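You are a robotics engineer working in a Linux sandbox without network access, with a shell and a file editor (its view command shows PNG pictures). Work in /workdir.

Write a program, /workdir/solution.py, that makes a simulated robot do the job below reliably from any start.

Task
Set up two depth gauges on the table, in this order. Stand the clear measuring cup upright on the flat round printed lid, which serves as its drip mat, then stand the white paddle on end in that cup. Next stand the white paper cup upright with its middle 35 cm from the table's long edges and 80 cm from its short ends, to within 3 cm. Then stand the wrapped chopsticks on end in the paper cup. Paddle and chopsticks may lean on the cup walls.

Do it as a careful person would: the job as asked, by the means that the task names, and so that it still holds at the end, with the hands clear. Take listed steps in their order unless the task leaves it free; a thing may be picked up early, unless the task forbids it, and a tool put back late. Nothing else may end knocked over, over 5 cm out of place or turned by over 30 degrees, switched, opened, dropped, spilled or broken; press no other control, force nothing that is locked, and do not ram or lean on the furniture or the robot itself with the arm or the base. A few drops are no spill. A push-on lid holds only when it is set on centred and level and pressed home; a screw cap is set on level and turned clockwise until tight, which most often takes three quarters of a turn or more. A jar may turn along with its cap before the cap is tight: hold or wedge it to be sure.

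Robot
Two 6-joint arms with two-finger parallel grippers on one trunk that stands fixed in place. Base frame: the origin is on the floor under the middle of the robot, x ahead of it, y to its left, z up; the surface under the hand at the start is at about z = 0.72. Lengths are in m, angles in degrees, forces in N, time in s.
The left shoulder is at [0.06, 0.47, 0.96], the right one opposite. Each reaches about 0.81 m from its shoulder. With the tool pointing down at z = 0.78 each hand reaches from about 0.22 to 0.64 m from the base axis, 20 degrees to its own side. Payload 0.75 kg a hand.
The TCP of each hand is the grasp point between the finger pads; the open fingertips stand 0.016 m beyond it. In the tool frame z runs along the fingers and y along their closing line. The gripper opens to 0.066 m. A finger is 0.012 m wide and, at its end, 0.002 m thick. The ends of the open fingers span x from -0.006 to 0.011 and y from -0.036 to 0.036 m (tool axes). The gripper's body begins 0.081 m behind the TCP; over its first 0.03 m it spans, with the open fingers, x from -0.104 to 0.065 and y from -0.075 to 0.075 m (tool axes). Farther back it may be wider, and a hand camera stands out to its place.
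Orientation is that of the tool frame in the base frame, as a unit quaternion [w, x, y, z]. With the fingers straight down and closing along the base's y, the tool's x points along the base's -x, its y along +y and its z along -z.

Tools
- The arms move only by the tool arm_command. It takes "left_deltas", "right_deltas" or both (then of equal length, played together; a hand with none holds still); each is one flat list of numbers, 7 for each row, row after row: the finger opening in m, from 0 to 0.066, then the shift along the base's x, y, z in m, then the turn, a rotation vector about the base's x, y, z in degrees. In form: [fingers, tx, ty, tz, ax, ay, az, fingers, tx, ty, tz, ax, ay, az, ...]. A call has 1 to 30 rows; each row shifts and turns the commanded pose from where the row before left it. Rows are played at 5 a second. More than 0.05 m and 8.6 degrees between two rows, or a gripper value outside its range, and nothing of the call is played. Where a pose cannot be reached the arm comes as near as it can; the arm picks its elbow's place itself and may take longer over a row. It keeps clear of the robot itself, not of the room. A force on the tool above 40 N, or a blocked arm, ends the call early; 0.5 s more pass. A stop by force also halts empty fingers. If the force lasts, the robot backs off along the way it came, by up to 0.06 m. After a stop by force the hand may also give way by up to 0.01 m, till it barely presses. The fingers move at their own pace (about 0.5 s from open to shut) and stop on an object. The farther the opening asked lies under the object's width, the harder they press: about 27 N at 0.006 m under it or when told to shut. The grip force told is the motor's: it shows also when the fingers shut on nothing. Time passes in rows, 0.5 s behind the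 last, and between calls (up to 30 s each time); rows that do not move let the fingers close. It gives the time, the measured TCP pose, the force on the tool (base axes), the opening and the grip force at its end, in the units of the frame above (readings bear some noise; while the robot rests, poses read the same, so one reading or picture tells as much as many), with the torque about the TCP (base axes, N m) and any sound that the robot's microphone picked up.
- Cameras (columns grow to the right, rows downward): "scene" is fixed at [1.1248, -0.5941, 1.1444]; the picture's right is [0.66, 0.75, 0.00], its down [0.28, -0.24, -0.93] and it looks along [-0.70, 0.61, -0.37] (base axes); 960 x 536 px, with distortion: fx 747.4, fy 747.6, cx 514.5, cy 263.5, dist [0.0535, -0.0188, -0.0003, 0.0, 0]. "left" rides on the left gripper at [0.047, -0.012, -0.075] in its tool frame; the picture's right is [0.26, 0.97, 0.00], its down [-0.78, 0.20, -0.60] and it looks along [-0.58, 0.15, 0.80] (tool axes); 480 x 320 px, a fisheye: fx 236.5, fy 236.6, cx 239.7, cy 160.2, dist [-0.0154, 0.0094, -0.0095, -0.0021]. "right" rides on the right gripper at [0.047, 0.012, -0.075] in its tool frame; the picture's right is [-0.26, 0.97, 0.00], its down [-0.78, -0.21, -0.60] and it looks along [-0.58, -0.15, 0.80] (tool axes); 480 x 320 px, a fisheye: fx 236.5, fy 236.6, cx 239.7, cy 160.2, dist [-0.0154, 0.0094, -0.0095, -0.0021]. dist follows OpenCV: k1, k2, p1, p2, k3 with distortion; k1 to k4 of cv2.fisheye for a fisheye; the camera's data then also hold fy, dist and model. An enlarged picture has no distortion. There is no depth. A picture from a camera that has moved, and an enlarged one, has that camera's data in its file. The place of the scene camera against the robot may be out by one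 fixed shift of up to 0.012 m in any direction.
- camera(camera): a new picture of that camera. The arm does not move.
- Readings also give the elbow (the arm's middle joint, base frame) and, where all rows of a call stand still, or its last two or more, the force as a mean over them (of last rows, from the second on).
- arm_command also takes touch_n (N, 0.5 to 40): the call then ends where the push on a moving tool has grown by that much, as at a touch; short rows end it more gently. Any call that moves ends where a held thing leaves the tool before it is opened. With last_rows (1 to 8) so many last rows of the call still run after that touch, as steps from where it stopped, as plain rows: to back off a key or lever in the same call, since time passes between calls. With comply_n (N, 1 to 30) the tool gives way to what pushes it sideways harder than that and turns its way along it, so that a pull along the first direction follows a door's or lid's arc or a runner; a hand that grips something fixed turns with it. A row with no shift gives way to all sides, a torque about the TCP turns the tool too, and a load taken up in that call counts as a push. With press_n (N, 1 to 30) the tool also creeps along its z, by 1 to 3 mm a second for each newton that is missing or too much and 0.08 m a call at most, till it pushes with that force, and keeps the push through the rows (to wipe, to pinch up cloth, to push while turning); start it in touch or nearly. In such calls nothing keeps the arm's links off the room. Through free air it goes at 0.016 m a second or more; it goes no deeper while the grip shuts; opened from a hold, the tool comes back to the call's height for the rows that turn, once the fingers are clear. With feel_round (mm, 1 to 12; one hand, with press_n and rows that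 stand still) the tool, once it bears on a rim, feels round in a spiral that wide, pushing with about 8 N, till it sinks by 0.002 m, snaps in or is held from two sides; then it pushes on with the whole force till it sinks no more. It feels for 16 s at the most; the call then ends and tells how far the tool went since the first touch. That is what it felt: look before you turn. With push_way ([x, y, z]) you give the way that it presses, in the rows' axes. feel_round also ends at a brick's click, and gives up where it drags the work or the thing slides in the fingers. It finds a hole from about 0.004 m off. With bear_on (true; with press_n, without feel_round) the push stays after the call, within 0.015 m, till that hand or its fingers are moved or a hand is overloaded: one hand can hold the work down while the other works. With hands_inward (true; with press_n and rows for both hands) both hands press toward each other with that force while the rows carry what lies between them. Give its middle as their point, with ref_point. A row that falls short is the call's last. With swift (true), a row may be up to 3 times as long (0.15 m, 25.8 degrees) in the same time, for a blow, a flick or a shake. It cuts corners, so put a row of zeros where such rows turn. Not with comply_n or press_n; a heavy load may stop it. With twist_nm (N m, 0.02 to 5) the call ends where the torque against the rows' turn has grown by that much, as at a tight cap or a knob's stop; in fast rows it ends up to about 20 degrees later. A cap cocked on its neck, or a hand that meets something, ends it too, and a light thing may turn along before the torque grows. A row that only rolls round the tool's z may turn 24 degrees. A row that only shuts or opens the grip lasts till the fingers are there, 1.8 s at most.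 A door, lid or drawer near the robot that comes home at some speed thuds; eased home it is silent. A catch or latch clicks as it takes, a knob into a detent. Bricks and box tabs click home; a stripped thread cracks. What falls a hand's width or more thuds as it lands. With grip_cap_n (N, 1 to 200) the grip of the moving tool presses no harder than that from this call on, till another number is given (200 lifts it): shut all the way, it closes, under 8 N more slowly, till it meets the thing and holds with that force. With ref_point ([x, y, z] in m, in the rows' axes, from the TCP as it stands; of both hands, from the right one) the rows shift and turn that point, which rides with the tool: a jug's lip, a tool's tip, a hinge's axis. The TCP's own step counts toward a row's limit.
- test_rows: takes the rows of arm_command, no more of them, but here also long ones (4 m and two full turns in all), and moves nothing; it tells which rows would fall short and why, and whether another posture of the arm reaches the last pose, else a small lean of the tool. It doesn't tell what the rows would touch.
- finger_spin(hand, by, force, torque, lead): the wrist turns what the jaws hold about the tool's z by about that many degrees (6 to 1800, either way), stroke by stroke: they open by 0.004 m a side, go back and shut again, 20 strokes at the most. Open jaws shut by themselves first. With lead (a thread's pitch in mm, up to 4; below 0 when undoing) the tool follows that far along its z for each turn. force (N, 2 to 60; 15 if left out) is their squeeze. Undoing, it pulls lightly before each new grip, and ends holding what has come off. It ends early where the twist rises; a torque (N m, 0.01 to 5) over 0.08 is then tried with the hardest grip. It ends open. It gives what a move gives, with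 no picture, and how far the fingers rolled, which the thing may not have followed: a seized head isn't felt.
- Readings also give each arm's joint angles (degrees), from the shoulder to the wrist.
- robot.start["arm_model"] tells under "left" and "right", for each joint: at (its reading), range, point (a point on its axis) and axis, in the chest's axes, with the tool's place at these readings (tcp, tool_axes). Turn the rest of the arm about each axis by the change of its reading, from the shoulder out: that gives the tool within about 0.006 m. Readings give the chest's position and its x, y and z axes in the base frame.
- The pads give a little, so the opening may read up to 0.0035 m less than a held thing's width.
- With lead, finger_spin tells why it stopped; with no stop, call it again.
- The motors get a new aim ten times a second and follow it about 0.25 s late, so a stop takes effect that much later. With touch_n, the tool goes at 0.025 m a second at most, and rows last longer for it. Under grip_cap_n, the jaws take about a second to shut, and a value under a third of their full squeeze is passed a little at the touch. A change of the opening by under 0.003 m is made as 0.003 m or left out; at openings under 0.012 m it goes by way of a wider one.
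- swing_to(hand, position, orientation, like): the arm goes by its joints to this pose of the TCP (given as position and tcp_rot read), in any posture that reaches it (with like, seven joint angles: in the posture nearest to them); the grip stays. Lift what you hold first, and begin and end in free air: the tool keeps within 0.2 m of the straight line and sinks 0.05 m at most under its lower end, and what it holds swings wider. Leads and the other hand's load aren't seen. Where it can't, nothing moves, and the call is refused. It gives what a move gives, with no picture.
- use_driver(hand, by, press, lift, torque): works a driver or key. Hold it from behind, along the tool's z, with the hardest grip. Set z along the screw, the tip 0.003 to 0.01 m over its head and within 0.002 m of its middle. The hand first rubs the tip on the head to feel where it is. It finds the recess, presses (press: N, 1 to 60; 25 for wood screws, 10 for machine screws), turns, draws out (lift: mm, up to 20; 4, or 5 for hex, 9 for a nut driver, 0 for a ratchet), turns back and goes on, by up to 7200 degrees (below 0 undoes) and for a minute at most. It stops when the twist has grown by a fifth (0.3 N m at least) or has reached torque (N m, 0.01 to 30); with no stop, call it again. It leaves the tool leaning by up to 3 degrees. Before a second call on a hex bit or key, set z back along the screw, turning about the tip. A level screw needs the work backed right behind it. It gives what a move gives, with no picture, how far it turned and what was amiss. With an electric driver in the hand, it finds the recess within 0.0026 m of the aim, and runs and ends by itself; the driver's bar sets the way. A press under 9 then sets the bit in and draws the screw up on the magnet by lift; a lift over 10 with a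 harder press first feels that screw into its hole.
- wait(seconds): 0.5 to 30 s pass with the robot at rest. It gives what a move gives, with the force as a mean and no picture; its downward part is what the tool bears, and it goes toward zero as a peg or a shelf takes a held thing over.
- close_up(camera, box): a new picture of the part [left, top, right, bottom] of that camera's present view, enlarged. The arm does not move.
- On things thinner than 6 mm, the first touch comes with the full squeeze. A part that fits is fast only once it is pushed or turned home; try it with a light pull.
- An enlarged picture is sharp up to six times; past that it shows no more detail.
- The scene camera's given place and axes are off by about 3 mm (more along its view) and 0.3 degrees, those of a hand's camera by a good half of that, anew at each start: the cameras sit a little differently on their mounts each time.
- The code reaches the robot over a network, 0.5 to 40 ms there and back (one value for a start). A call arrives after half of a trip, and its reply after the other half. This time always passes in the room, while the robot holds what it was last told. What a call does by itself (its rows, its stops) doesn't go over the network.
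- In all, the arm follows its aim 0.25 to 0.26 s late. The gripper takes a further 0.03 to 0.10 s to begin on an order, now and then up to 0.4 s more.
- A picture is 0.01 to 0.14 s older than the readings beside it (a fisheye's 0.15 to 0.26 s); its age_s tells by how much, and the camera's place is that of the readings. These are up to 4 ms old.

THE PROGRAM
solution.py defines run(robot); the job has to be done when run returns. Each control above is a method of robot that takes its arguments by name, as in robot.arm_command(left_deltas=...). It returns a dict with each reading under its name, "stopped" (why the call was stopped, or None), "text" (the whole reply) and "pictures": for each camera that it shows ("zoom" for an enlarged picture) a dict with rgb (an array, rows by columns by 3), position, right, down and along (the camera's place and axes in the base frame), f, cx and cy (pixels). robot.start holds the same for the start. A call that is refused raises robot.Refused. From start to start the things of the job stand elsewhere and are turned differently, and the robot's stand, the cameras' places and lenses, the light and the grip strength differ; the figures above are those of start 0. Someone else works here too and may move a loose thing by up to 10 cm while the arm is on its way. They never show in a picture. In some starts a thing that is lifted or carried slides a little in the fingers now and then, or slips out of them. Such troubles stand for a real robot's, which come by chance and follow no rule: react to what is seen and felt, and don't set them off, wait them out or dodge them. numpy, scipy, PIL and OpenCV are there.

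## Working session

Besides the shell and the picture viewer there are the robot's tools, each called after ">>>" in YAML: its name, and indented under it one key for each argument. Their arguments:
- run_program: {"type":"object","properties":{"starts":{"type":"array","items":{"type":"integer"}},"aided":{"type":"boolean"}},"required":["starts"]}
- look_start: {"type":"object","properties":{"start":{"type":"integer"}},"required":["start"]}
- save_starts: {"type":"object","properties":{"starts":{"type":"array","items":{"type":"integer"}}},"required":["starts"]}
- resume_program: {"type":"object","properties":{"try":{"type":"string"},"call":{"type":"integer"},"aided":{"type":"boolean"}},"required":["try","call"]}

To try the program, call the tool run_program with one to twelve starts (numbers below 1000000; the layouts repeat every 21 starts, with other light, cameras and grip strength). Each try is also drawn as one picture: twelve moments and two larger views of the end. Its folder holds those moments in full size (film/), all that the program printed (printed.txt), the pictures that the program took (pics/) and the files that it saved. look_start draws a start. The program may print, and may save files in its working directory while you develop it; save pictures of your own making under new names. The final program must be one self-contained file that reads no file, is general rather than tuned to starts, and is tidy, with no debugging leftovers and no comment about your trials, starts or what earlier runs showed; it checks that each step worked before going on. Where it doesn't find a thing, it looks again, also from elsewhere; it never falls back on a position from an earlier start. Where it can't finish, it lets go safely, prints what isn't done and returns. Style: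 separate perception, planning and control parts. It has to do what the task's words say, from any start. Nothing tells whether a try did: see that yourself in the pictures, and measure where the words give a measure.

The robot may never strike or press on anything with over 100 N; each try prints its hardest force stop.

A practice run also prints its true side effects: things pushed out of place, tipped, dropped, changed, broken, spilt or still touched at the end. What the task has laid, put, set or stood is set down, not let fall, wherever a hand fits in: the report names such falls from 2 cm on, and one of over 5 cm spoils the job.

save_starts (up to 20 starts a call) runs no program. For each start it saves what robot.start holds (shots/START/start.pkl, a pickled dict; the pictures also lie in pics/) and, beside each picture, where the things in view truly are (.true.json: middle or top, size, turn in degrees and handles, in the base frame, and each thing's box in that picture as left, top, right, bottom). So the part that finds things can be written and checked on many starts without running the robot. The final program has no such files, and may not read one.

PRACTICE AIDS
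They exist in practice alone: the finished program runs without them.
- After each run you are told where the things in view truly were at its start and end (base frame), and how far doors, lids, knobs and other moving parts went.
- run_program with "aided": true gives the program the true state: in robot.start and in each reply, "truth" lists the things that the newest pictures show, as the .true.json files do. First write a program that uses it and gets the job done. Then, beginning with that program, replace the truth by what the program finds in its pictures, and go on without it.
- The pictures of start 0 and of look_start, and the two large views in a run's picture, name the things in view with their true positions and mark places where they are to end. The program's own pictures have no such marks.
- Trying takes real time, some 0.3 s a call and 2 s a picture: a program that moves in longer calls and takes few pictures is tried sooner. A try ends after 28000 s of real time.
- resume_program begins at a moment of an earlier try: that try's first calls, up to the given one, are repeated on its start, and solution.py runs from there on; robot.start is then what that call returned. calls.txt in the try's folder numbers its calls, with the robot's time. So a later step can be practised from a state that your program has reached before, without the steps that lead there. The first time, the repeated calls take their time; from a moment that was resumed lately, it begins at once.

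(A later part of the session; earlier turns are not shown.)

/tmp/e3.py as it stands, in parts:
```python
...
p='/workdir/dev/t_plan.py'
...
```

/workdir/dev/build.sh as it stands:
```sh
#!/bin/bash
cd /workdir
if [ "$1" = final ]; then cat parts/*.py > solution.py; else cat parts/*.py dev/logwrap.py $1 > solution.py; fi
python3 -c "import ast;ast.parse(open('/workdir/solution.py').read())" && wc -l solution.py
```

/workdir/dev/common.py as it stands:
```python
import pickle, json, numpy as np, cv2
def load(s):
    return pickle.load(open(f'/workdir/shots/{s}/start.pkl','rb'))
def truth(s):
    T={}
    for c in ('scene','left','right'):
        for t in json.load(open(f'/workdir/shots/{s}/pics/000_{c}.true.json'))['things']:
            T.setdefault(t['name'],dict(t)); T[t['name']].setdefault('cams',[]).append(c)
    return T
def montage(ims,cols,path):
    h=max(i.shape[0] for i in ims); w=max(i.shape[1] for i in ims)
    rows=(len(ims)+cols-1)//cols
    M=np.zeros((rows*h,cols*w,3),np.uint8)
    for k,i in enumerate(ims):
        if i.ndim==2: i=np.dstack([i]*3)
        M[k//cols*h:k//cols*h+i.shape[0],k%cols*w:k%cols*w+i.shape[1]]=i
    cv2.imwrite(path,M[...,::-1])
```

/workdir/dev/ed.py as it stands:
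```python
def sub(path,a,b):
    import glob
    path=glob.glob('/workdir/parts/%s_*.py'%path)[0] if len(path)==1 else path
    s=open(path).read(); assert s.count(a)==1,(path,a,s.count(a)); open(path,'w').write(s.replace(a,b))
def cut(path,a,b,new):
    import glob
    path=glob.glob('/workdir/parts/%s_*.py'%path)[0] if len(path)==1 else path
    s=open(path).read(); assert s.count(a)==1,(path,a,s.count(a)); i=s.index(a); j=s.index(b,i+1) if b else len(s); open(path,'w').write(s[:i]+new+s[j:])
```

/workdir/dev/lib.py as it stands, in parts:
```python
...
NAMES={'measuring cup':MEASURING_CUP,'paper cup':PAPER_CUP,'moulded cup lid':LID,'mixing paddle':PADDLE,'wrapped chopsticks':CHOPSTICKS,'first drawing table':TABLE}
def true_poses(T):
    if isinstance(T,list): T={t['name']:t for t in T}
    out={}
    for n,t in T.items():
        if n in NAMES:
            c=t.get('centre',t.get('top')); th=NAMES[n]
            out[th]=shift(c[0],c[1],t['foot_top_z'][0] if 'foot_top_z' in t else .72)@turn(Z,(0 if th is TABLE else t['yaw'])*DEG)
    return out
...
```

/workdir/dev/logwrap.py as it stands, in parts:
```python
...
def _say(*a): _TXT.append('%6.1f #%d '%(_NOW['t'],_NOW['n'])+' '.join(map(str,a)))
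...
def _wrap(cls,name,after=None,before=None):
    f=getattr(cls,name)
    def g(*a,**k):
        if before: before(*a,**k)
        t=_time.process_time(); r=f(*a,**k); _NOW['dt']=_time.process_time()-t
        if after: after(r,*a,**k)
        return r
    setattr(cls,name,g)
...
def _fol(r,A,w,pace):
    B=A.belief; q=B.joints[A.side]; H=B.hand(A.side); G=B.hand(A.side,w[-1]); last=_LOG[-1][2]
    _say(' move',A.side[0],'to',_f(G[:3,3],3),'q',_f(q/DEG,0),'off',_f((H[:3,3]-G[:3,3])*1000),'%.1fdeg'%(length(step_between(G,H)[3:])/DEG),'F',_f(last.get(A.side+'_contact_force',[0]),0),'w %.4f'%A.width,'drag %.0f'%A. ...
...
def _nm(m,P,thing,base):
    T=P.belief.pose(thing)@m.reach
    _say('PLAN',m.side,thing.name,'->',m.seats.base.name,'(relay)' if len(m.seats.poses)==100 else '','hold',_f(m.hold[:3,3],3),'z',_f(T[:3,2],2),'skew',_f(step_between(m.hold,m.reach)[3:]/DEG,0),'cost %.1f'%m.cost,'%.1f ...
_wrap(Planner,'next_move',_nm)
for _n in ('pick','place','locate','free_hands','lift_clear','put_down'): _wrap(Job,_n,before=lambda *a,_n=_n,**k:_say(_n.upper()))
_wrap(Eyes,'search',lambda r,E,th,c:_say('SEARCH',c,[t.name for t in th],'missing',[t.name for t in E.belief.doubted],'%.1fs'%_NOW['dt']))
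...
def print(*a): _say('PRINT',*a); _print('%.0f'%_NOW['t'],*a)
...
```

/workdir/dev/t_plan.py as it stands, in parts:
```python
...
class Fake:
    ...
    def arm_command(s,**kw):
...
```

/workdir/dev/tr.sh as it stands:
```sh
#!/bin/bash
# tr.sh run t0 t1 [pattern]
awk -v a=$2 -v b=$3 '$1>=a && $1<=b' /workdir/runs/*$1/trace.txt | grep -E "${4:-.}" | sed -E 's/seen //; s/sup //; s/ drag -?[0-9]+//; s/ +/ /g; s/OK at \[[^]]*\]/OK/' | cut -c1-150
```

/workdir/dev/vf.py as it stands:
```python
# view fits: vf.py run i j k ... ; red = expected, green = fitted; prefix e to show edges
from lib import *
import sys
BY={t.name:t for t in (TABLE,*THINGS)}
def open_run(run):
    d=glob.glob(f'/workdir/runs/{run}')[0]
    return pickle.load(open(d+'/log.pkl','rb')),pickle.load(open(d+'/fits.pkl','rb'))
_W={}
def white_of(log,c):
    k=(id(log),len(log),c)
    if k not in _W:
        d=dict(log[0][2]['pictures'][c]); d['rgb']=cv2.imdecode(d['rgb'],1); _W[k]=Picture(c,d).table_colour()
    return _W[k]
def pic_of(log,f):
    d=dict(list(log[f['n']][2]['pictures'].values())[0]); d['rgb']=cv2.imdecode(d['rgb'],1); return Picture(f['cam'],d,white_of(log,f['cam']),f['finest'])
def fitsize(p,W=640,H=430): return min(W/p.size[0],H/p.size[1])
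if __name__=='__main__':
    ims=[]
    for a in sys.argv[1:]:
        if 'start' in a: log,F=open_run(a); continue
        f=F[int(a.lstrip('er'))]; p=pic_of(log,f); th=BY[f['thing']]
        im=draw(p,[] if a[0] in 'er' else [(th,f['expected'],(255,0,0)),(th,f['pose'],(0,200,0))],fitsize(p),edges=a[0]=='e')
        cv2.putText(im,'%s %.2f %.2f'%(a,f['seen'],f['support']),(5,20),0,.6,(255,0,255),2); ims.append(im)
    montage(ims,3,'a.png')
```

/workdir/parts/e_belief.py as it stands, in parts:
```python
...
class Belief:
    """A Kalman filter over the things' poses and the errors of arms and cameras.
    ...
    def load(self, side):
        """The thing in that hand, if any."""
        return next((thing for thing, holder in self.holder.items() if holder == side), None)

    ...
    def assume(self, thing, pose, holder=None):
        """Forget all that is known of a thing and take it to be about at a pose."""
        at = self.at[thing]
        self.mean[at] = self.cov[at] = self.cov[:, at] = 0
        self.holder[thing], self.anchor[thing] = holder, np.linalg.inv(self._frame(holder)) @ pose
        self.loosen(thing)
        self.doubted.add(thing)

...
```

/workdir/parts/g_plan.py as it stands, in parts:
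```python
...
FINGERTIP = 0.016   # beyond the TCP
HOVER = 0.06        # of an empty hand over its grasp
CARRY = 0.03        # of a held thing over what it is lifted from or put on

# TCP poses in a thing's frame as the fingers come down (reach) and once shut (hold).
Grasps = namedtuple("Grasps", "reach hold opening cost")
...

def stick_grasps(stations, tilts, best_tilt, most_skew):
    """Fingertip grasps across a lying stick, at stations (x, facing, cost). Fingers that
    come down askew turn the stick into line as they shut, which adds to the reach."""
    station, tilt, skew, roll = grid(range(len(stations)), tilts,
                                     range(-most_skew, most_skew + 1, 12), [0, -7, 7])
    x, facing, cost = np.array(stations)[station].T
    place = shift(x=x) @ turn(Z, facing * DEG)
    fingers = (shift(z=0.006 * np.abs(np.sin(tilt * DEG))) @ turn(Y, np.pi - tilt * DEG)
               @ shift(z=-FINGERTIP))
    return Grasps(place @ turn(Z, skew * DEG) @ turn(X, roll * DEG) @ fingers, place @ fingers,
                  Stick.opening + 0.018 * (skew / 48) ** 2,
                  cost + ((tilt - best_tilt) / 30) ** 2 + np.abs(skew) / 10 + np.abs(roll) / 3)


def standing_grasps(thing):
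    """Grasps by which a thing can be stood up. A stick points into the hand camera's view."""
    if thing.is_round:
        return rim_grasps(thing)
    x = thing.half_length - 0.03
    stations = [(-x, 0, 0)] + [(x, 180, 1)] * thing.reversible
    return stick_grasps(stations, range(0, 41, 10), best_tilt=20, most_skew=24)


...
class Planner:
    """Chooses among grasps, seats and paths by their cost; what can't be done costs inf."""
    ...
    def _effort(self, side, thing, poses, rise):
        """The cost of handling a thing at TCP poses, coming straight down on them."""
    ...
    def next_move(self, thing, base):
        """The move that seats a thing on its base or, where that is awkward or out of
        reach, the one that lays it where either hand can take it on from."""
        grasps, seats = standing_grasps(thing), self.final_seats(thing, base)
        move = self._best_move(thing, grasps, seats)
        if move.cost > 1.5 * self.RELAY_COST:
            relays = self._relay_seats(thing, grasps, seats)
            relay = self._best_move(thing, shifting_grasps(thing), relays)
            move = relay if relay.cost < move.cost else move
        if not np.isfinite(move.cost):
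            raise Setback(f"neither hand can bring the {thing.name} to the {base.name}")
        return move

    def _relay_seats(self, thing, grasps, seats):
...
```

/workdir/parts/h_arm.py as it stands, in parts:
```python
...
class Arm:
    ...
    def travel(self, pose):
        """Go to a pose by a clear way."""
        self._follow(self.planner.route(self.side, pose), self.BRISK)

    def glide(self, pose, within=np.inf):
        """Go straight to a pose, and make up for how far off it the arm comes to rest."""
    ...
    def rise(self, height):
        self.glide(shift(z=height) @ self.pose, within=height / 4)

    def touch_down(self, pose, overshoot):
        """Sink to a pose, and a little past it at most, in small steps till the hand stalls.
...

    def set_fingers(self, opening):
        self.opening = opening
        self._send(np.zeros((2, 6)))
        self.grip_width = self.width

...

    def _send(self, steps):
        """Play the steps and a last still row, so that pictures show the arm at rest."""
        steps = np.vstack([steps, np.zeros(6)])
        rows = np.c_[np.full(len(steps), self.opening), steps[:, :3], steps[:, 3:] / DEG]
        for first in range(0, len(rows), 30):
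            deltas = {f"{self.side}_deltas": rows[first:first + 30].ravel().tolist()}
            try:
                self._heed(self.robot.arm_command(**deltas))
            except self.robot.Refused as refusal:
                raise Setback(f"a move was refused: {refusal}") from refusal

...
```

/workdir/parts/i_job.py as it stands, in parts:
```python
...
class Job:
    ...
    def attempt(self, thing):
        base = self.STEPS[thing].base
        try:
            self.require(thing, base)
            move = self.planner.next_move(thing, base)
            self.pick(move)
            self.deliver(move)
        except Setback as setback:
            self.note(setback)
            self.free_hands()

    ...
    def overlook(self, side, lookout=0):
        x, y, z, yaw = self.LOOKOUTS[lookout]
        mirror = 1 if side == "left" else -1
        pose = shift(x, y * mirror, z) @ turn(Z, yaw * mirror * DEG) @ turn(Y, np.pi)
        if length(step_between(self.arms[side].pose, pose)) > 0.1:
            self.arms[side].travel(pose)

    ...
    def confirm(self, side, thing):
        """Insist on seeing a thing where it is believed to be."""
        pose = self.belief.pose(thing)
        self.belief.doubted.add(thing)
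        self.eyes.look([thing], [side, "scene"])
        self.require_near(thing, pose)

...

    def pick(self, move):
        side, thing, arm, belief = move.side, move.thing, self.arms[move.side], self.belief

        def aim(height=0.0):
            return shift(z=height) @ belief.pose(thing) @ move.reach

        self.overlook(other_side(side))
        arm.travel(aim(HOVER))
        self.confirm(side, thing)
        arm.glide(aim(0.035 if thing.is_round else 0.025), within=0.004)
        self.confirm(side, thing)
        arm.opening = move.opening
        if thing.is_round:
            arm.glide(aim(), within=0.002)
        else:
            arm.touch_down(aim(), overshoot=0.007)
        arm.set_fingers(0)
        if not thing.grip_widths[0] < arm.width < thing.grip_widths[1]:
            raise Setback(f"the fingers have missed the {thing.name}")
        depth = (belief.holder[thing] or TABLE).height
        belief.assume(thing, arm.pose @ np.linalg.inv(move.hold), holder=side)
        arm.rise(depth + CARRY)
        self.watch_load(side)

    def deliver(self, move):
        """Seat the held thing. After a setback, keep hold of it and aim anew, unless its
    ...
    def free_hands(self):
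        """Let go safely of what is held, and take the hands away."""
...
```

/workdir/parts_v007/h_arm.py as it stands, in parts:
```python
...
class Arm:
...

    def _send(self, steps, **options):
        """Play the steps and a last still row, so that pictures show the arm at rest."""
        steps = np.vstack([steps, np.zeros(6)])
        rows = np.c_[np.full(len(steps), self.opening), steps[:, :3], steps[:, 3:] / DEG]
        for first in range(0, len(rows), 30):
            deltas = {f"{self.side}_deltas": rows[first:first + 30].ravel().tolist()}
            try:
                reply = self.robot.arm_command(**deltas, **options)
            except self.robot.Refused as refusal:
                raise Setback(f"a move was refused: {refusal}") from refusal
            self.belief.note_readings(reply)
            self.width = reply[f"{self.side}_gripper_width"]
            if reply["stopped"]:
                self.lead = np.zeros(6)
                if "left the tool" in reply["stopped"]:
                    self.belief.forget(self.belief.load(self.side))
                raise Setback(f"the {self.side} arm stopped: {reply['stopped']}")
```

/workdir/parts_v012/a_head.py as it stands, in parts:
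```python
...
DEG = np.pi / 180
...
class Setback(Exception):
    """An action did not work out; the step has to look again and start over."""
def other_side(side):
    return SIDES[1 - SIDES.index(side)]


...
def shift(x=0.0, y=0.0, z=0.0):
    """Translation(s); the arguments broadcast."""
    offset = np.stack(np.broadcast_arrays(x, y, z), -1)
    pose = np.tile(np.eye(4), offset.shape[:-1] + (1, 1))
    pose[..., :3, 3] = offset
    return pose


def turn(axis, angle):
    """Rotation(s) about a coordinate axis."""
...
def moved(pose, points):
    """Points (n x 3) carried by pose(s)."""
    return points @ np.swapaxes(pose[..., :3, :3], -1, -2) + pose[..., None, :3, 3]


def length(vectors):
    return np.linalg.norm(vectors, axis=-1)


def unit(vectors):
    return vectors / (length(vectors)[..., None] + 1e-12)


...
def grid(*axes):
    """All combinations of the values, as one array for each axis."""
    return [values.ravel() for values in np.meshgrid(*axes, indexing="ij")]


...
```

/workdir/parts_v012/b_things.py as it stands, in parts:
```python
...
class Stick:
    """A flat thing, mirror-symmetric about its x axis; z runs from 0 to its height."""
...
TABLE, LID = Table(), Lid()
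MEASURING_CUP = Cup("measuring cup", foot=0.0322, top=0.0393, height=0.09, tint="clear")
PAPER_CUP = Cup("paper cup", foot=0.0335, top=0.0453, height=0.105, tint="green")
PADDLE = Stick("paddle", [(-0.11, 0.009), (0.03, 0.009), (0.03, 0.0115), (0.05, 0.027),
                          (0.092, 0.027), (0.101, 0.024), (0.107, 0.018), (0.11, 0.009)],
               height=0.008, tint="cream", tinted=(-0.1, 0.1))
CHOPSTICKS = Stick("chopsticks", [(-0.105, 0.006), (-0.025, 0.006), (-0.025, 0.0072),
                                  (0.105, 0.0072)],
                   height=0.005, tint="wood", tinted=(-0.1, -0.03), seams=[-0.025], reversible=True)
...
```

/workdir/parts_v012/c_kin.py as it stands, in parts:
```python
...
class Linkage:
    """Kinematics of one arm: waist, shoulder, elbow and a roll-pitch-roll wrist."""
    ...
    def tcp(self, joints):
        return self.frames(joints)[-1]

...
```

```bash
cd /workdir/dev && cat > an7.py <<'E'
from vf import *
import os
st=load(0); L=Linkage(st,'left'); print(L.upper*1000,L.fore*1000,L.tool*1000,L.crank/DEG,L.limits.T/DEG)
for q1max in (67,69,70):
  for bendmin,wmin in ((11,9),(5,-20),(0,-20)):
    q1,b,w=grid(np.arange(50,q1max+.01,1.),np.arange(bendmin,60,.25),np.arange(wmin,70,.25))
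    T=L.tcp(np.c_[0*q1,q1*DEG,b*DEG+L.crank,0*q1,w*DEG,0*q1])@shift(z=.016)
    o=''
    for z in (.722,.728,.79,.80):
        s=np.abs(T[:,2,3]-z)<.001; i=np.argmax(np.where(s,T[:,0,3],0)); o+=' | z%.3f r %.3f tilt %.0f b %.0f w %.0f'%(z,T[i,0,3]-.06,np.arccos(-T[i,2,2])/DEG,b[i],w[i])
    print(q1max,o)
for d in sorted(glob.glob('../runs/0*')):
    if not os.path.exists(d+'/log.pkl'): continue
    log=pickle.load(open(d+'/log.pkl','rb')); last={}; t=0; shut=0
    for i,(n,kw,r) in enumerate(log):
        t=r.get('t',t)
        if min(r.get('left_gripper_width',1),r.get('right_gripper_width',1))<.022: shut=i
        for x in r.get('truth',[]):
            if x['name'] in list(NAMES)+['soup spoon'] and 'centre' in x:
                c=np.array(x['centre']); o=last.get(x['name'])
                if o is not None and length(c-o[0])>.02 and abs(c[2]-o[0][2])<.0015 and (shut<o[1] or i-o[1]<7):
                    R=lambda p:min(length(p[:2]-[.06,y]) for y in (.47,-.47))
                    print(d[8:],'%.0f'%t,x['name'][-10:],c[:2]*100,'d',np.round((c-o[0])*1000).astype(int)[:2],'R %.3f -> %.3f'%(R(o[0]),R(c)),'dyaw',x['yaw']-o[2])
                last[x['name']]=(c,i,x['yaw'])
E
python3 an7.py
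```

```text
305.86049107395354 299.99428327886517 199.82667489602085 11.237374165815659 [[-175.0  175.0]
 [-104.0   70.0]
 [   2.0  178.0]
 [-175.0  175.0]
 [-105.0  126.0]
 [-175.0  175.0]]
67  | z0.722 r 0.717 tilt 49 b 43 w 10 | z0.728 r 0.721 tilt 50 b 42 w 10 | z0.790 r 0.759 tilt 58 b 35 w 9 | z0.800 r 0.763 tilt 59 b 34 w 9
67  | z0.722 r 0.719 tilt 56 b 48 w -2 | z0.728 r 0.724 tilt 55 b 46 w 0 | z0.790 r 0.760 tilt 64 b 39 w -1 | z0.800 r 0.765 tilt 64 b 37 w 0
67  | z0.722 r 0.719 tilt 56 b 48 w -2 | z0.728 r 0.724 tilt 55 b 46 w 0 | z0.790 r 0.760 tilt 64 b 39 w -1 | z0.800 r 0.765 tilt 64 b 37 w 0
69  | z0.722 r 0.727 tilt 50 b 40 w 10 | z0.728 r 0.730 tilt 51 b 39 w 10 | z0.790 r 0.766 tilt 59 b 32 w 9 | z0.800 r 0.770 tilt 61 b 30 w 9
69  | z0.722 r 0.729 tilt 56 b 44 w 0 | z0.728 r 0.733 tilt 57 b 43 w -0 | z0.790 r 0.767 tilt 65 b 35 w -0 | z0.800 r 0.772 tilt 65 b 34 w 1
69  | z0.722 r 0.729 tilt 56 b 44 w 0 | z0.728 r 0.733 tilt 57 b 43 w -0 | z0.790 r 0.767 tilt 65 b 35 w -0 | z0.800 r 0.772 tilt 65 b 34 w 1
70  | z0.722 r 0.731 tilt 51 b 38 w 9 | z0.728 r 0.735 tilt 52 b 38 w 10 | z0.790 r 0.769 tilt 60 b 30 w 9 | z0.800 r 0.773 tilt 61 b 28 w 9
70  | z0.722 r 0.733 tilt 57 b 42 w -0 | z0.728 r 0.737 tilt 57 b 41 w 0 | z0.790 r 0.771 tilt 65 b 34 w 0 | z0.800 r 0.775 tilt 66 b 32 w 1
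70  | z0.722 r 0.733 tilt 57 b 42 w -0 | z0.728 r 0.737 tilt 57 b 41 w 0 | z0.790 r 0.771 tilt 65 b 34 w 0 | z0.800 r 0.775 tilt 66 b 32 w 1Traceback (most recent call last):
  File "/workdir/dev/an7.py", line 15, in <module>
    for i,(n,kw,r) in enumerate(log):
          ^^^^^^^^
ValueError: too many values to unpack (expected 3)
```

```bash
cd /workdir/dev && sed -i "s#if not os.path.exists(d+'/log.pkl')#if not os.path.exists(d+'/trace.txt')#" an7.py && python3 an7.py | tail -n +16; ./tr.sh 015_start123 70 93 | head -30; ./tr.sh 015_start119 100 125 'move|PLAN|PRINT'; ./tr.sh 015_start120 200 212
```

```text
009_start101 52 suring cup [ 66.1 -18.9] d [ 144  123] R 0.484 -> 0.663 dyaw -55.0
009_start103 226 chopsticks [ 30.9  19.6] d [ 35  46] R 0.385 -> 0.370 dyaw -3.0
010_start105 150 ing paddle [ 52.4   7.8] d [ 21   1] R 0.592 -> 0.607 dyaw -13.0
010_start106 135 ing paddle [ 35.7   9.2] d [-68  15] R 0.536 -> 0.481 dyaw 0.0
010_start106 230 paper cup [49.8 -9.7] d [-16 171] R 0.497 -> 0.575 dyaw 45.0
010_start107 264 paper cup [43.7 -0.4] d [-11  97] R 0.535 -> 0.599 dyaw -68.0
010_start107 445 suring cup [ 50.2 -23.3] d [ 27  48] R 0.456 -> 0.502 dyaw -282.0
010_start107 445 ed cup lid [ 57.6 -18.2] d [ 104   96] R 0.455 -> 0.591 dyaw 298.0
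010_start108 116 ing paddle [ 52.2   2.2] d [ 19 -74] R 0.580 -> 0.644 dyaw 0.0
010_start108 355 suring cup [ 63.8 -17.6] d [-21  25] R 0.657 -> 0.648 dyaw -20.0
010_start109 257 paper cup [49.3 -7.0] d [ -4 -21] R 0.607 -> 0.589 dyaw -12.0
010_start111 50 suring cup [ 53.1 -17.6] d [  92  172] R 0.398 -> 0.555 dyaw -19.0
011_start108 82 ing paddle [ 57.8  22.7] d [ 32  74] R 0.580 -> 0.572 dyaw 0.0
011_start113 96 ing paddle [ 66.0   8.6] d [44 -4] R 0.673 -> 0.712 dyaw 25.0
012_start112 32 suring cup [ 70.9 -16.1] d [ 58  37] R 0.651 -> 0.719 dyaw 0.0
015_start112 107 ing paddle [ 46.2 -19.0] d [-48 -21] R 0.541 -> 0.490 dyaw 55.0
015_start121 252 paper cup [26.2 -0.2] d [-190  273] R 0.438 -> 0.510 dyaw 34.0
015_start121 299 paper cup [ 49.6  15.2] d [ 233  145] R 0.506 -> 0.540 dyaw 51.0
015_start122 109 ing paddle [42.4 -7.6] d [-127 -200] R 0.601 -> 0.536 dyaw 73.0
015_start122 211 ing paddle [ 33.7   0.0] d [-103  -97] R 0.532 -> 0.546 dyaw 234.0
015_start123 86 ing paddle [ 73.0  17.8] d [ 53 -33] R 0.669 -> 0.731 dyaw -1.0
015_start123 86 ing paddle [ 75.2  16.5] d [ 20 -12] R 0.733 -> 0.756 dyaw 1.0
 71.0 #46 move r to [0.662 -0.270 0.871] q [15 50 51 10 60 -38] off [-1.9 0.5 -10.7] 1.5deg F [2 -1 -8] w 0.0277
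 73.2 #47 fingers r 0.066 -> 0.0657 0.0
 73.2 #48 fit37 rw table 0.29 0.52 sur 0 tint 0.00 [1 1 0 0 0 -0]
 73.2 #48 fit38 rw lid 0.16 0.87 sur 1 tint 0.21 [5 -0 1 -0 -0 0]
 73.2 #48 fit39 rw paddle 0.21 0.77 sur 0 tint 1.00 [3 -1 1 -0 -0 -0]
 73.2 #48 fit40 rw chopst 0.02 1.00 sur 0 tint 0.00 [-0 -0 0 -0 -0 -0]
 73.2 #48 fit41 rw measur 0.84 0.86 sur 0 tint 0.75 [-0 -0 1 -0 -0 -0] OK err [1.9 4.6 1.0] tilt 0.0/0
 73.2 #48 LOCATE
 73.2 #49 fit42 sw paper 1.00 0.96 sur 0 tint 1.00 [-1 0 0 0 0 0] OK err [7.1 10.8 1.4] tilt 0.0/0
 73.2 #49 fit43 sw lid 0.69 0.88 sur 1 tint 0.00 [7 0 0 -0 -0 -0] LOOSE OK err [2.4 6.8 0.4] tilt 0.0/0
 73.2 #49 fit44 sw measur 1.00 0.92 sur 0 tint 1.00 [1 -1 -0 0 -0 0] OK err [2.2 4.9 1.0] tilt 0.0/0
 73.2 #49 fit45 sw paddle 1.00 0.96 sur 0 tint 1.00 [-1 0 -1 0 0 0] OK yaw 93 elev 0.0 err [2.5 1.9 -0.2] tilt 0.0/0
 73.2 #49 fit46 sw chopst 1.00 0.95 sur 0 tint 1.00 [0 0 -0 0 0 1] OK yaw 163 elev 0.0 err [3.1 2.5 -0.6] tilt 0.0/0
 73.2 #49 TODO ['paddle', 'paper cup', 'chopsticks']
 73.2 #49 PLAN left paddle -> table (relay) hold [0.019 -0.000 0.017] z [0.36 -0.45 -0.82] skew [-21 -0 -29] cost 10.4 0.2s
 73.2 #49 PICK
 80.7 #50 move r to [0.320 -0.550 1.100] q [-16 -15 94 -1 101 -15] off [5.7 2.0 22.1] 2.1deg F [13 -2 6] w 0.0657
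 86.0 #51 move l to [0.673 0.230 0.796] q [-17 57 58 -27 40 54] off [-7.4 1.4 -14.9] 1.4deg F [-22 8 7] w 0.0659
 86.0 #52 fit47 lw table 0.18 1.00 sur 1 tint 0.00 [-1 -2 1 -0 0 0] OK err [-0.0 6.7 0.0] tilt 0.0/None sd [4 4]
 86.0 #52 fit48 lw lid 0.00 0.00 sur 0 tint 0.00 [0 -0 0 -0 0 0]
 86.0 #52 fit49 lw measur 0.28 0.99 sur 1 tint 0.88 [3 -1 -4 -0 -0 0]
 86.0 #52 fit50 lw paddle 0.73 0.95 sur 26 tint 1.00 [-32 -41 -1 1 -0 -0] LOOSE OK yaw 92 elev 0.0 err [-11.4 5.0 -0.7] tilt 0.0/0
 86.0 #53 fit51 sw paddle 0.99 0.96 sur 17 tint 1.00 [-18 -34 -2 -0 -0 1] LOOSE OK yaw 93 elev 0.0 err [2.3 0.7 -1.7] tilt 0.0/0
 86.0 #53 PRINT Setback: the paddle has moved.
 86.0 #53 FREE_HANDS
 93.0 #54 move l to [0.320 0.550 1.100] q [14 -16 98 5 96 16] off [6.6 -0.7 13.8] 1.8deg F [14 2 6] w 0.0659
 93.0 #54 LOCATE
 93.0 #55 fit52 sw paper 1.00 0.93 sur 0 tint 1.00 [-1 0 -0 0 0 0] OK err [6.6 11.0 1.7] tilt 0.0/0
 93.0 #55 fit53 sw lid 0.70 0.93 sur 0 tint 0.00 [-1 -2 0 -0 -0 -0] OK err [3.1 6.4 0.7] tilt 0.0/0
 93.0 #55 fit54 sw measur 1.00 0.93 sur 0 tint 1.00 [-0 -0 -0 0 -0 0] OK err [2.2 4.8 1.0] tilt 0.0/0
 103.1 #65 move l to [0.336 -0.074 0.761] q [-62 68 33 -1 74 -3] off [2.4 1.1 -0.9] 0.6deg F [-15 30 3] w 0.0168
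 106.3 #68 move l to [0.336 -0.074 0.750] q [-62 70 32 -1 73 -2] off [-0.6 -3.1 0.3] 0.6deg F [2 -2 4] w 0.0168
 107.9 #69 move l to [0.336 -0.074 0.751] q [-62 70 33 -1 73 -2] off [-0.7 2.7 -6.1] 0.7deg F [14 -29 -8] w 0.0168
 109.2 #70 move l to [0.336 -0.074 0.751] q [-62 69 33 -1 73 -3] off [0.5 -1.0 0.9] 0.4deg F [9 -18 -8] w 0.0168
 111.0 #71 move l to [0.336 -0.074 0.748] q [-62 69 33 -1 73 -2] off [0.3 -0.9 4.1] 0.4deg F [-16 30 4] w 0.0168
 112.3 #72 move l to [0.336 -0.074 0.749] q [-62 69 35 -1 72 -3] off [-0.9 3.4 -6.9] 0.6deg F [9 -17 0] w 0.0168
 112.3 #72 PRINT Setback: the left hand does not reach there.
 114.5 #73 move l to [0.335 -0.070 0.770] q [-62 68 32 -1 77 -3] off [-0.3 0.1 -2.2] 1.0deg F [1 -0 -9] w 0.0168
 119.5 #75 move l to [0.506 0.167 0.773] q [-31 53 58 -10 73 91] off [-1.4 -6.3 15.1] 3.9deg F [4 -3 4] w 0.0168
 122.7 #78 move l to [0.506 0.166 0.762] q [-32 54 61 -6 67 89] off [0.7 1.2 -0.6] 0.4deg F [5 -2 5] w 0.0168
 207.0 #131 move l to [0.537 0.074 1.020] q [-24 37 81 -100 59 -62] off [1.6 0.1 -16.6] 2.0deg F [-11 5 3] w 0.0109
 207.0 #132 fit132 lw table 0.43 0.64 sur 1 tint 0.00 [-1 -2 1 -0 0 0]
 207.0 #132 fit133 lw lid 0.20 0.37 sur 9 tint 0.00 [10 -21 2 -0 -0 -0]
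 207.0 #132 fit134 lw measur 0.46 0.57 sur 19 tint 0.62 [15 30 0 1 -0 1]
 207.0 #132 fit135 lw chopst 0.62 0.98 sur 1 tint 1.00 [3 1 2 -0 -1 0] OK yaw 97 elev 65.2 err [0.6 1.5 -0.6] tilt 114.7/114
 207.0 #132 fit136 lw paper 0.47 0.57 sur 1 tint 0.00 [1 6 -1 0 -0 -0]
 207.0 #133 fit137 lz paper 0.45 0.61 sur 19 tint 0.00 [-15 -25 2 -1 -0 -0]
 207.0 #134 fit138 sw chopst 0.90 0.94 sur 0 tint 0.92 [-1 -1 -1 -1 -1 0] OK yaw 97 elev 65.2 err [0.3 1.5 -1.0] tilt 114.8/114
 207.0 #134 fit139 sw paper 0.68 0.35 sur 12 tint 0.00 [-15 20 0 0 -0 0]
 207.0 #135 fit140 sz paper 0.69 0.23 sur 10 tint 0.00 [-23 3 -0 -0 -0 0]
 207.0 #135 PRINT Setback: lost sight of the paper cup.
 207.0 #135 LIFT_CLEAR
 210.8 #136 move l to [0.539 0.075 1.019] q [-24 36 80 -98 58 -65] off [0.4 -0.6 -5.2] 0.7deg F [-3 2 -8] w 0.0109
```

```bash
cd /workdir/dev && cat > an8.py <<'E'
from lib import *
import sys
rng=np.random.default_rng(0)
for th,base in ((PADDLE,MEASURING_CUP),(MEASURING_CUP,LID),(LID,LID),(CHOPSTICKS,PAPER_CUP),(PAPER_CUP,TABLE))[int(sys.argv[1]):int(sys.argv[2])]:
  bad=[]; n=0
  for s in range(21):
    st=load(s); B=Belief(st); Pl=Planner(B); P=true_poses(truth(s if s!=1 else 22)); B.anchor[TABLE]=T=P.pop(TABLE)
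    if th not in (MEASURING_CUP,LID): P[MEASURING_CUP]=P[LID]@shift(z=.006)
    if th is CHOPSTICKS: P[PAPER_CUP]=T
    if th in (CHOPSTICKS,PAPER_CUP): P.pop(PADDLE)
    for a in np.arange(0,360,30 if th is PADDLE else 60)+rng.uniform(0,60):
        d=rng.uniform(.06,.1); p=shift(d*np.cos(a*DEG),d*np.sin(a*DEG))@P[th]; pts=moved(p,th.body)
        if pts[:,0].min()<T[0,3]-.35 or any(length(pts[:,None,:2]-moved(P[o],o.body)[:,:2]).min()<.015 or length(p[:2,3]-P[o][:2,3])<.07 for o in P if o is not th): continue
        for o,q in P.items(): B.assume(o,p if o is th else q)
        n+=1
        try: Pl.next_move(MEASURING_CUP if th is LID else th,base)
        except Setback: bad.append('%d:%.0f/%.0f(x%.0f)'%(s,*[1000*min(length(x[...,:2]-[.06,y]).min() for y in (.47,-.47)) for x in (p[:3,3],pts)],p[0,3]*1000))
  print(th.name,len(bad),'of',n,*bad,flush=True)
E
(python3 an8.py 0 2 > o1.txt & python3 an8.py 2 5 > o2.txt; wait); cat o1.txt o2.txt
```

```text
paddle 13 of 243 7:738/704(x737) 7:746/706(x759) 7:766/721(x792) 8:753/703(x674) 8:765/722(x710) 13:733/647(x755) 13:731/633(x693) 13:761/666(x738) 13:781/689(x774) 13:751/662(x762) 18:743/688(x760) 18:742/678(x726) 18:755/695(x755)
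measuring cup 6 of 118 1:780/740(x839) 1:765/726(x823) 19:799/760(x853) 19:774/736(x834) 20:787/748(x829) 20:758/719(x814)
lid 1 of 118 8:789/739(x774)
chopsticks 0 of 109
paper cup 0 of 105
```

```bash
cd /workdir/dev && python3 - <<'E'
from ed import *
sub('g','''CARRY = 0.03        # of a held thing over what it is lifted from or put on
''','''CARRY = 0.03        # of a held thing over what it is lifted from or put on
DRAW = 0.1          # by which a stick that lies too far off is drawn in
''')
cut('g','def stick_grasps(','def standing_grasps','''def fingertips_down(tilt):
    """TCP pose(s) with the fingertips on the origin, leaning by degrees to point along x."""
    return (shift(z=0.006 * np.abs(np.sin(tilt * DEG))) @ turn(Y, np.pi - tilt * DEG)
            @ shift(z=-FINGERTIP))


def stick_grasps(stations, tilts, best_tilt, most_skew):
    """Fingertip grasps across a lying stick, at stations (x, facing, cost). Fingers that
    come down askew turn the stick into line as they shut, which adds to the reach."""
    station, tilt, skew, roll = grid(range(len(stations)), tilts,
                                     range(-most_skew, most_skew + 1, 12), [0, -7, 7])
    x, facing, cost = np.array(stations)[station].T
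    place, fingers = shift(x=x) @ turn(Z, facing * DEG), fingertips_down(tilt)
    return Grasps(place @ turn(Z, skew * DEG) @ turn(X, roll * DEG) @ fingers, place @ fingers,
                  Stick.opening + 0.018 * (skew / 48) ** 2,
                  cost + ((tilt - best_tilt) / 30) ** 2 + np.abs(skew) / 10 + np.abs(roll) / 3)


def drawing_touches(stick):
    """TCP poses with the shut fingertips on top of a lying stick."""
    x, y, _ = stick.body[np.abs(stick.body[:, X]) < stick.half_length - 0.008].T
    spots = shift(x, y - np.clip(y, -0.009, 0.009), stick.height)
    facing, tilt = grid(np.arange(0, 360, 6), [30, 40, 45, 50])
    return (spots[:, None] @ turn(Z, facing * DEG) @ fingertips_down(tilt)).reshape(-1, 4, 4)


''')
sub('g','''        reach, the one that lays it where either hand can take it on from."""''','''        reach, the one that lays it where either hand can take it on from; or None."""''')
sub('g','''        if not np.isfinite(move.cost):
            raise Setback(f"neither hand can bring the {thing.name} to the {base.name}")
        return move
''','''        return move if np.isfinite(move.cost) else None

    def drawing_touch(self, thing):
        """The side and the touch by which a stick that is too far off can be drawn in."""
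        distance, side = min((self.belief.distance(thing, linkage.base), side)
                             for side, linkage in self.belief.linkages.items())
        if distance > 0.6 and not thing.is_round:
            touches = drawing_touches(thing)
            cost = self._effort(side, thing, self.belief.pose(thing) @ touches, HOVER)
            if np.isfinite(cost).any():
                return side, touches[cost.argmin()]
        raise Setback(f"neither hand can bring the {thing.name} to its place")
''')
sub('h','''    def set_fingers(self, opening):''','''    def wipe(self, offset):
        """Slide by an offset, bearing down lightly."""
        steps = np.outer([0] * 4 + [1 / 24] * 24, np.r_[offset, 0, 0, 0])
        self._send(steps, press_n=3, push_way=[0, 0, -1])

    def set_fingers(self, opening):''')
sub('h','def _send(self, steps):','def _send(self, steps, **options):')
sub('h','self.robot.arm_command(**deltas)','self.robot.arm_command(**deltas, **options)')
sub('i','''            self.pick(move)
            self.deliver(move)
''','''            if move:
                self.pick(move)
                self.deliver(move)
            else:
                self.draw_in(thing)
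''')
cut('i','    def pick(self, move):','        arm.set_fingers(0)\n','''    def approach(self, side, thing, reach):
        """Bring the hand close over a pose in a thing's frame; gives that pose as then seen."""
        def aim(height=0.0):
            return shift(z=height) @ self.belief.pose(thing) @ reach

        self.overlook(other_side(side))
        self.arms[side].travel(aim(HOVER))
        self.confirm(side, thing)
        self.arms[side].glide(aim(0.035 if thing.is_round else 0.025), within=0.004)
        self.confirm(side, thing)
        return aim()

    def draw_in(self, thing):
        side, touch = self.planner.drawing_touch(thing)
        arm, pose = self.arms[side], self.approach(side, thing, touch)
        arm.set_fingers(0)
        arm.touch_down(pose, overshoot=0.007)
        arm.wipe(DRAW * unit((arm.linkage.base - pose[:3, 3]) * [1, 1, 0]))
        arm.rise(CARRY)
        self.free_hands()

    def pick(self, move):
        side, thing, arm, belief = move.side, move.thing, self.arms[move.side], self.belief
        pose = self.approach(side, thing, move.reach)
        arm.opening = move.opening
        if thing.is_round:
            arm.glide(pose, within=0.002)
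        else:
            arm.touch_down(pose, overshoot=0.007)
''')
sub('../dev/logwrap.py',"    T=P.belief.pose(thing)@m.reach\n","    if not m: return _say('PLAN none')\n    T=P.belief.pose(thing)@m.reach\n")
sub('../dev/logwrap.py',"for _n in ('pick',","_wrap(Arm,'wipe',lambda r,A,o:_fol(r,A,[A.joints],0))\nfor _n in ('draw_in','pick',")
E
./build.sh
```

```text
1715 solution.py
```

>>> run_program:
  starts: [123]
  aided: true

```text
start 123: the program ran to its end; ended at 633 s after 411 calls; force stops 2, the hardest at 52 N; side effects: none; picture: runs/016_start123/film.png
truly, at the start (base frame, m): measuring cup middle [0.683, -0.497, 0.765], turned -125.0 degrees; moulded cup lid middle [0.683, -0.296, 0.722], turned 36.0 degrees; mixing paddle middle [0.677, 0.211, 0.724], turned 93.0 degrees; beaker top [0.683, -0.497, 0.724], turned -125.0 degrees; paper cup middle [0.333, -0.372, 0.773], turned -117.0 degrees; first drawing table top [0.5, 0.0, 0.72], turned 180.0 degrees; wrapped chopsticks middle [0.425, 0.118, 0.722], turned 163.0 degrees; line cup top [0.333, -0.372, 0.724], turned -117.0 degrees
truly, at the end (base frame, m): measuring cup middle [0.687, -0.297, 0.77], turned -140.0 degrees; moulded cup lid middle [0.684, -0.295, 0.722], turned 36.0 degrees; mixing paddle middle [0.684, -0.26, 0.824], turned -85.0 degrees; beaker top [0.687, -0.297, 0.729], turned -140.0 degrees; paper cup middle [0.508, -0.009, 0.773], turned 0.0 degrees; first drawing table top [0.5, 0.0, 0.72], turned 180.0 degrees; wrapped chopsticks middle [0.509, 0.021, 0.813], turned 91.0 degrees; line cup top [0.508, -0.009, 0.724], turned 0.0 degrees
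35 Setback: lost sight of the measuring cup.
163 Setback: the paddle slipped out of the fingers.
188 Setback: the right arm stopped in row 1 (right hand): the force on the tool passed its limit at 52 N (the readings are from after the stop); the commanded pose is now the measured one.
223 Setback: the measuring cup has moved.
226 Setback: an earlier step has come undone.
320 Setback: the paddle slipped out of the fingers.
354 Setback: the paddle slipped out of the fingers.
567 Setback: the left arm stopped in row 1 (left hand): the force on the tool passed its limit at 44 N (the readings are from after the stop); the commanded pose is now the measured one.
```

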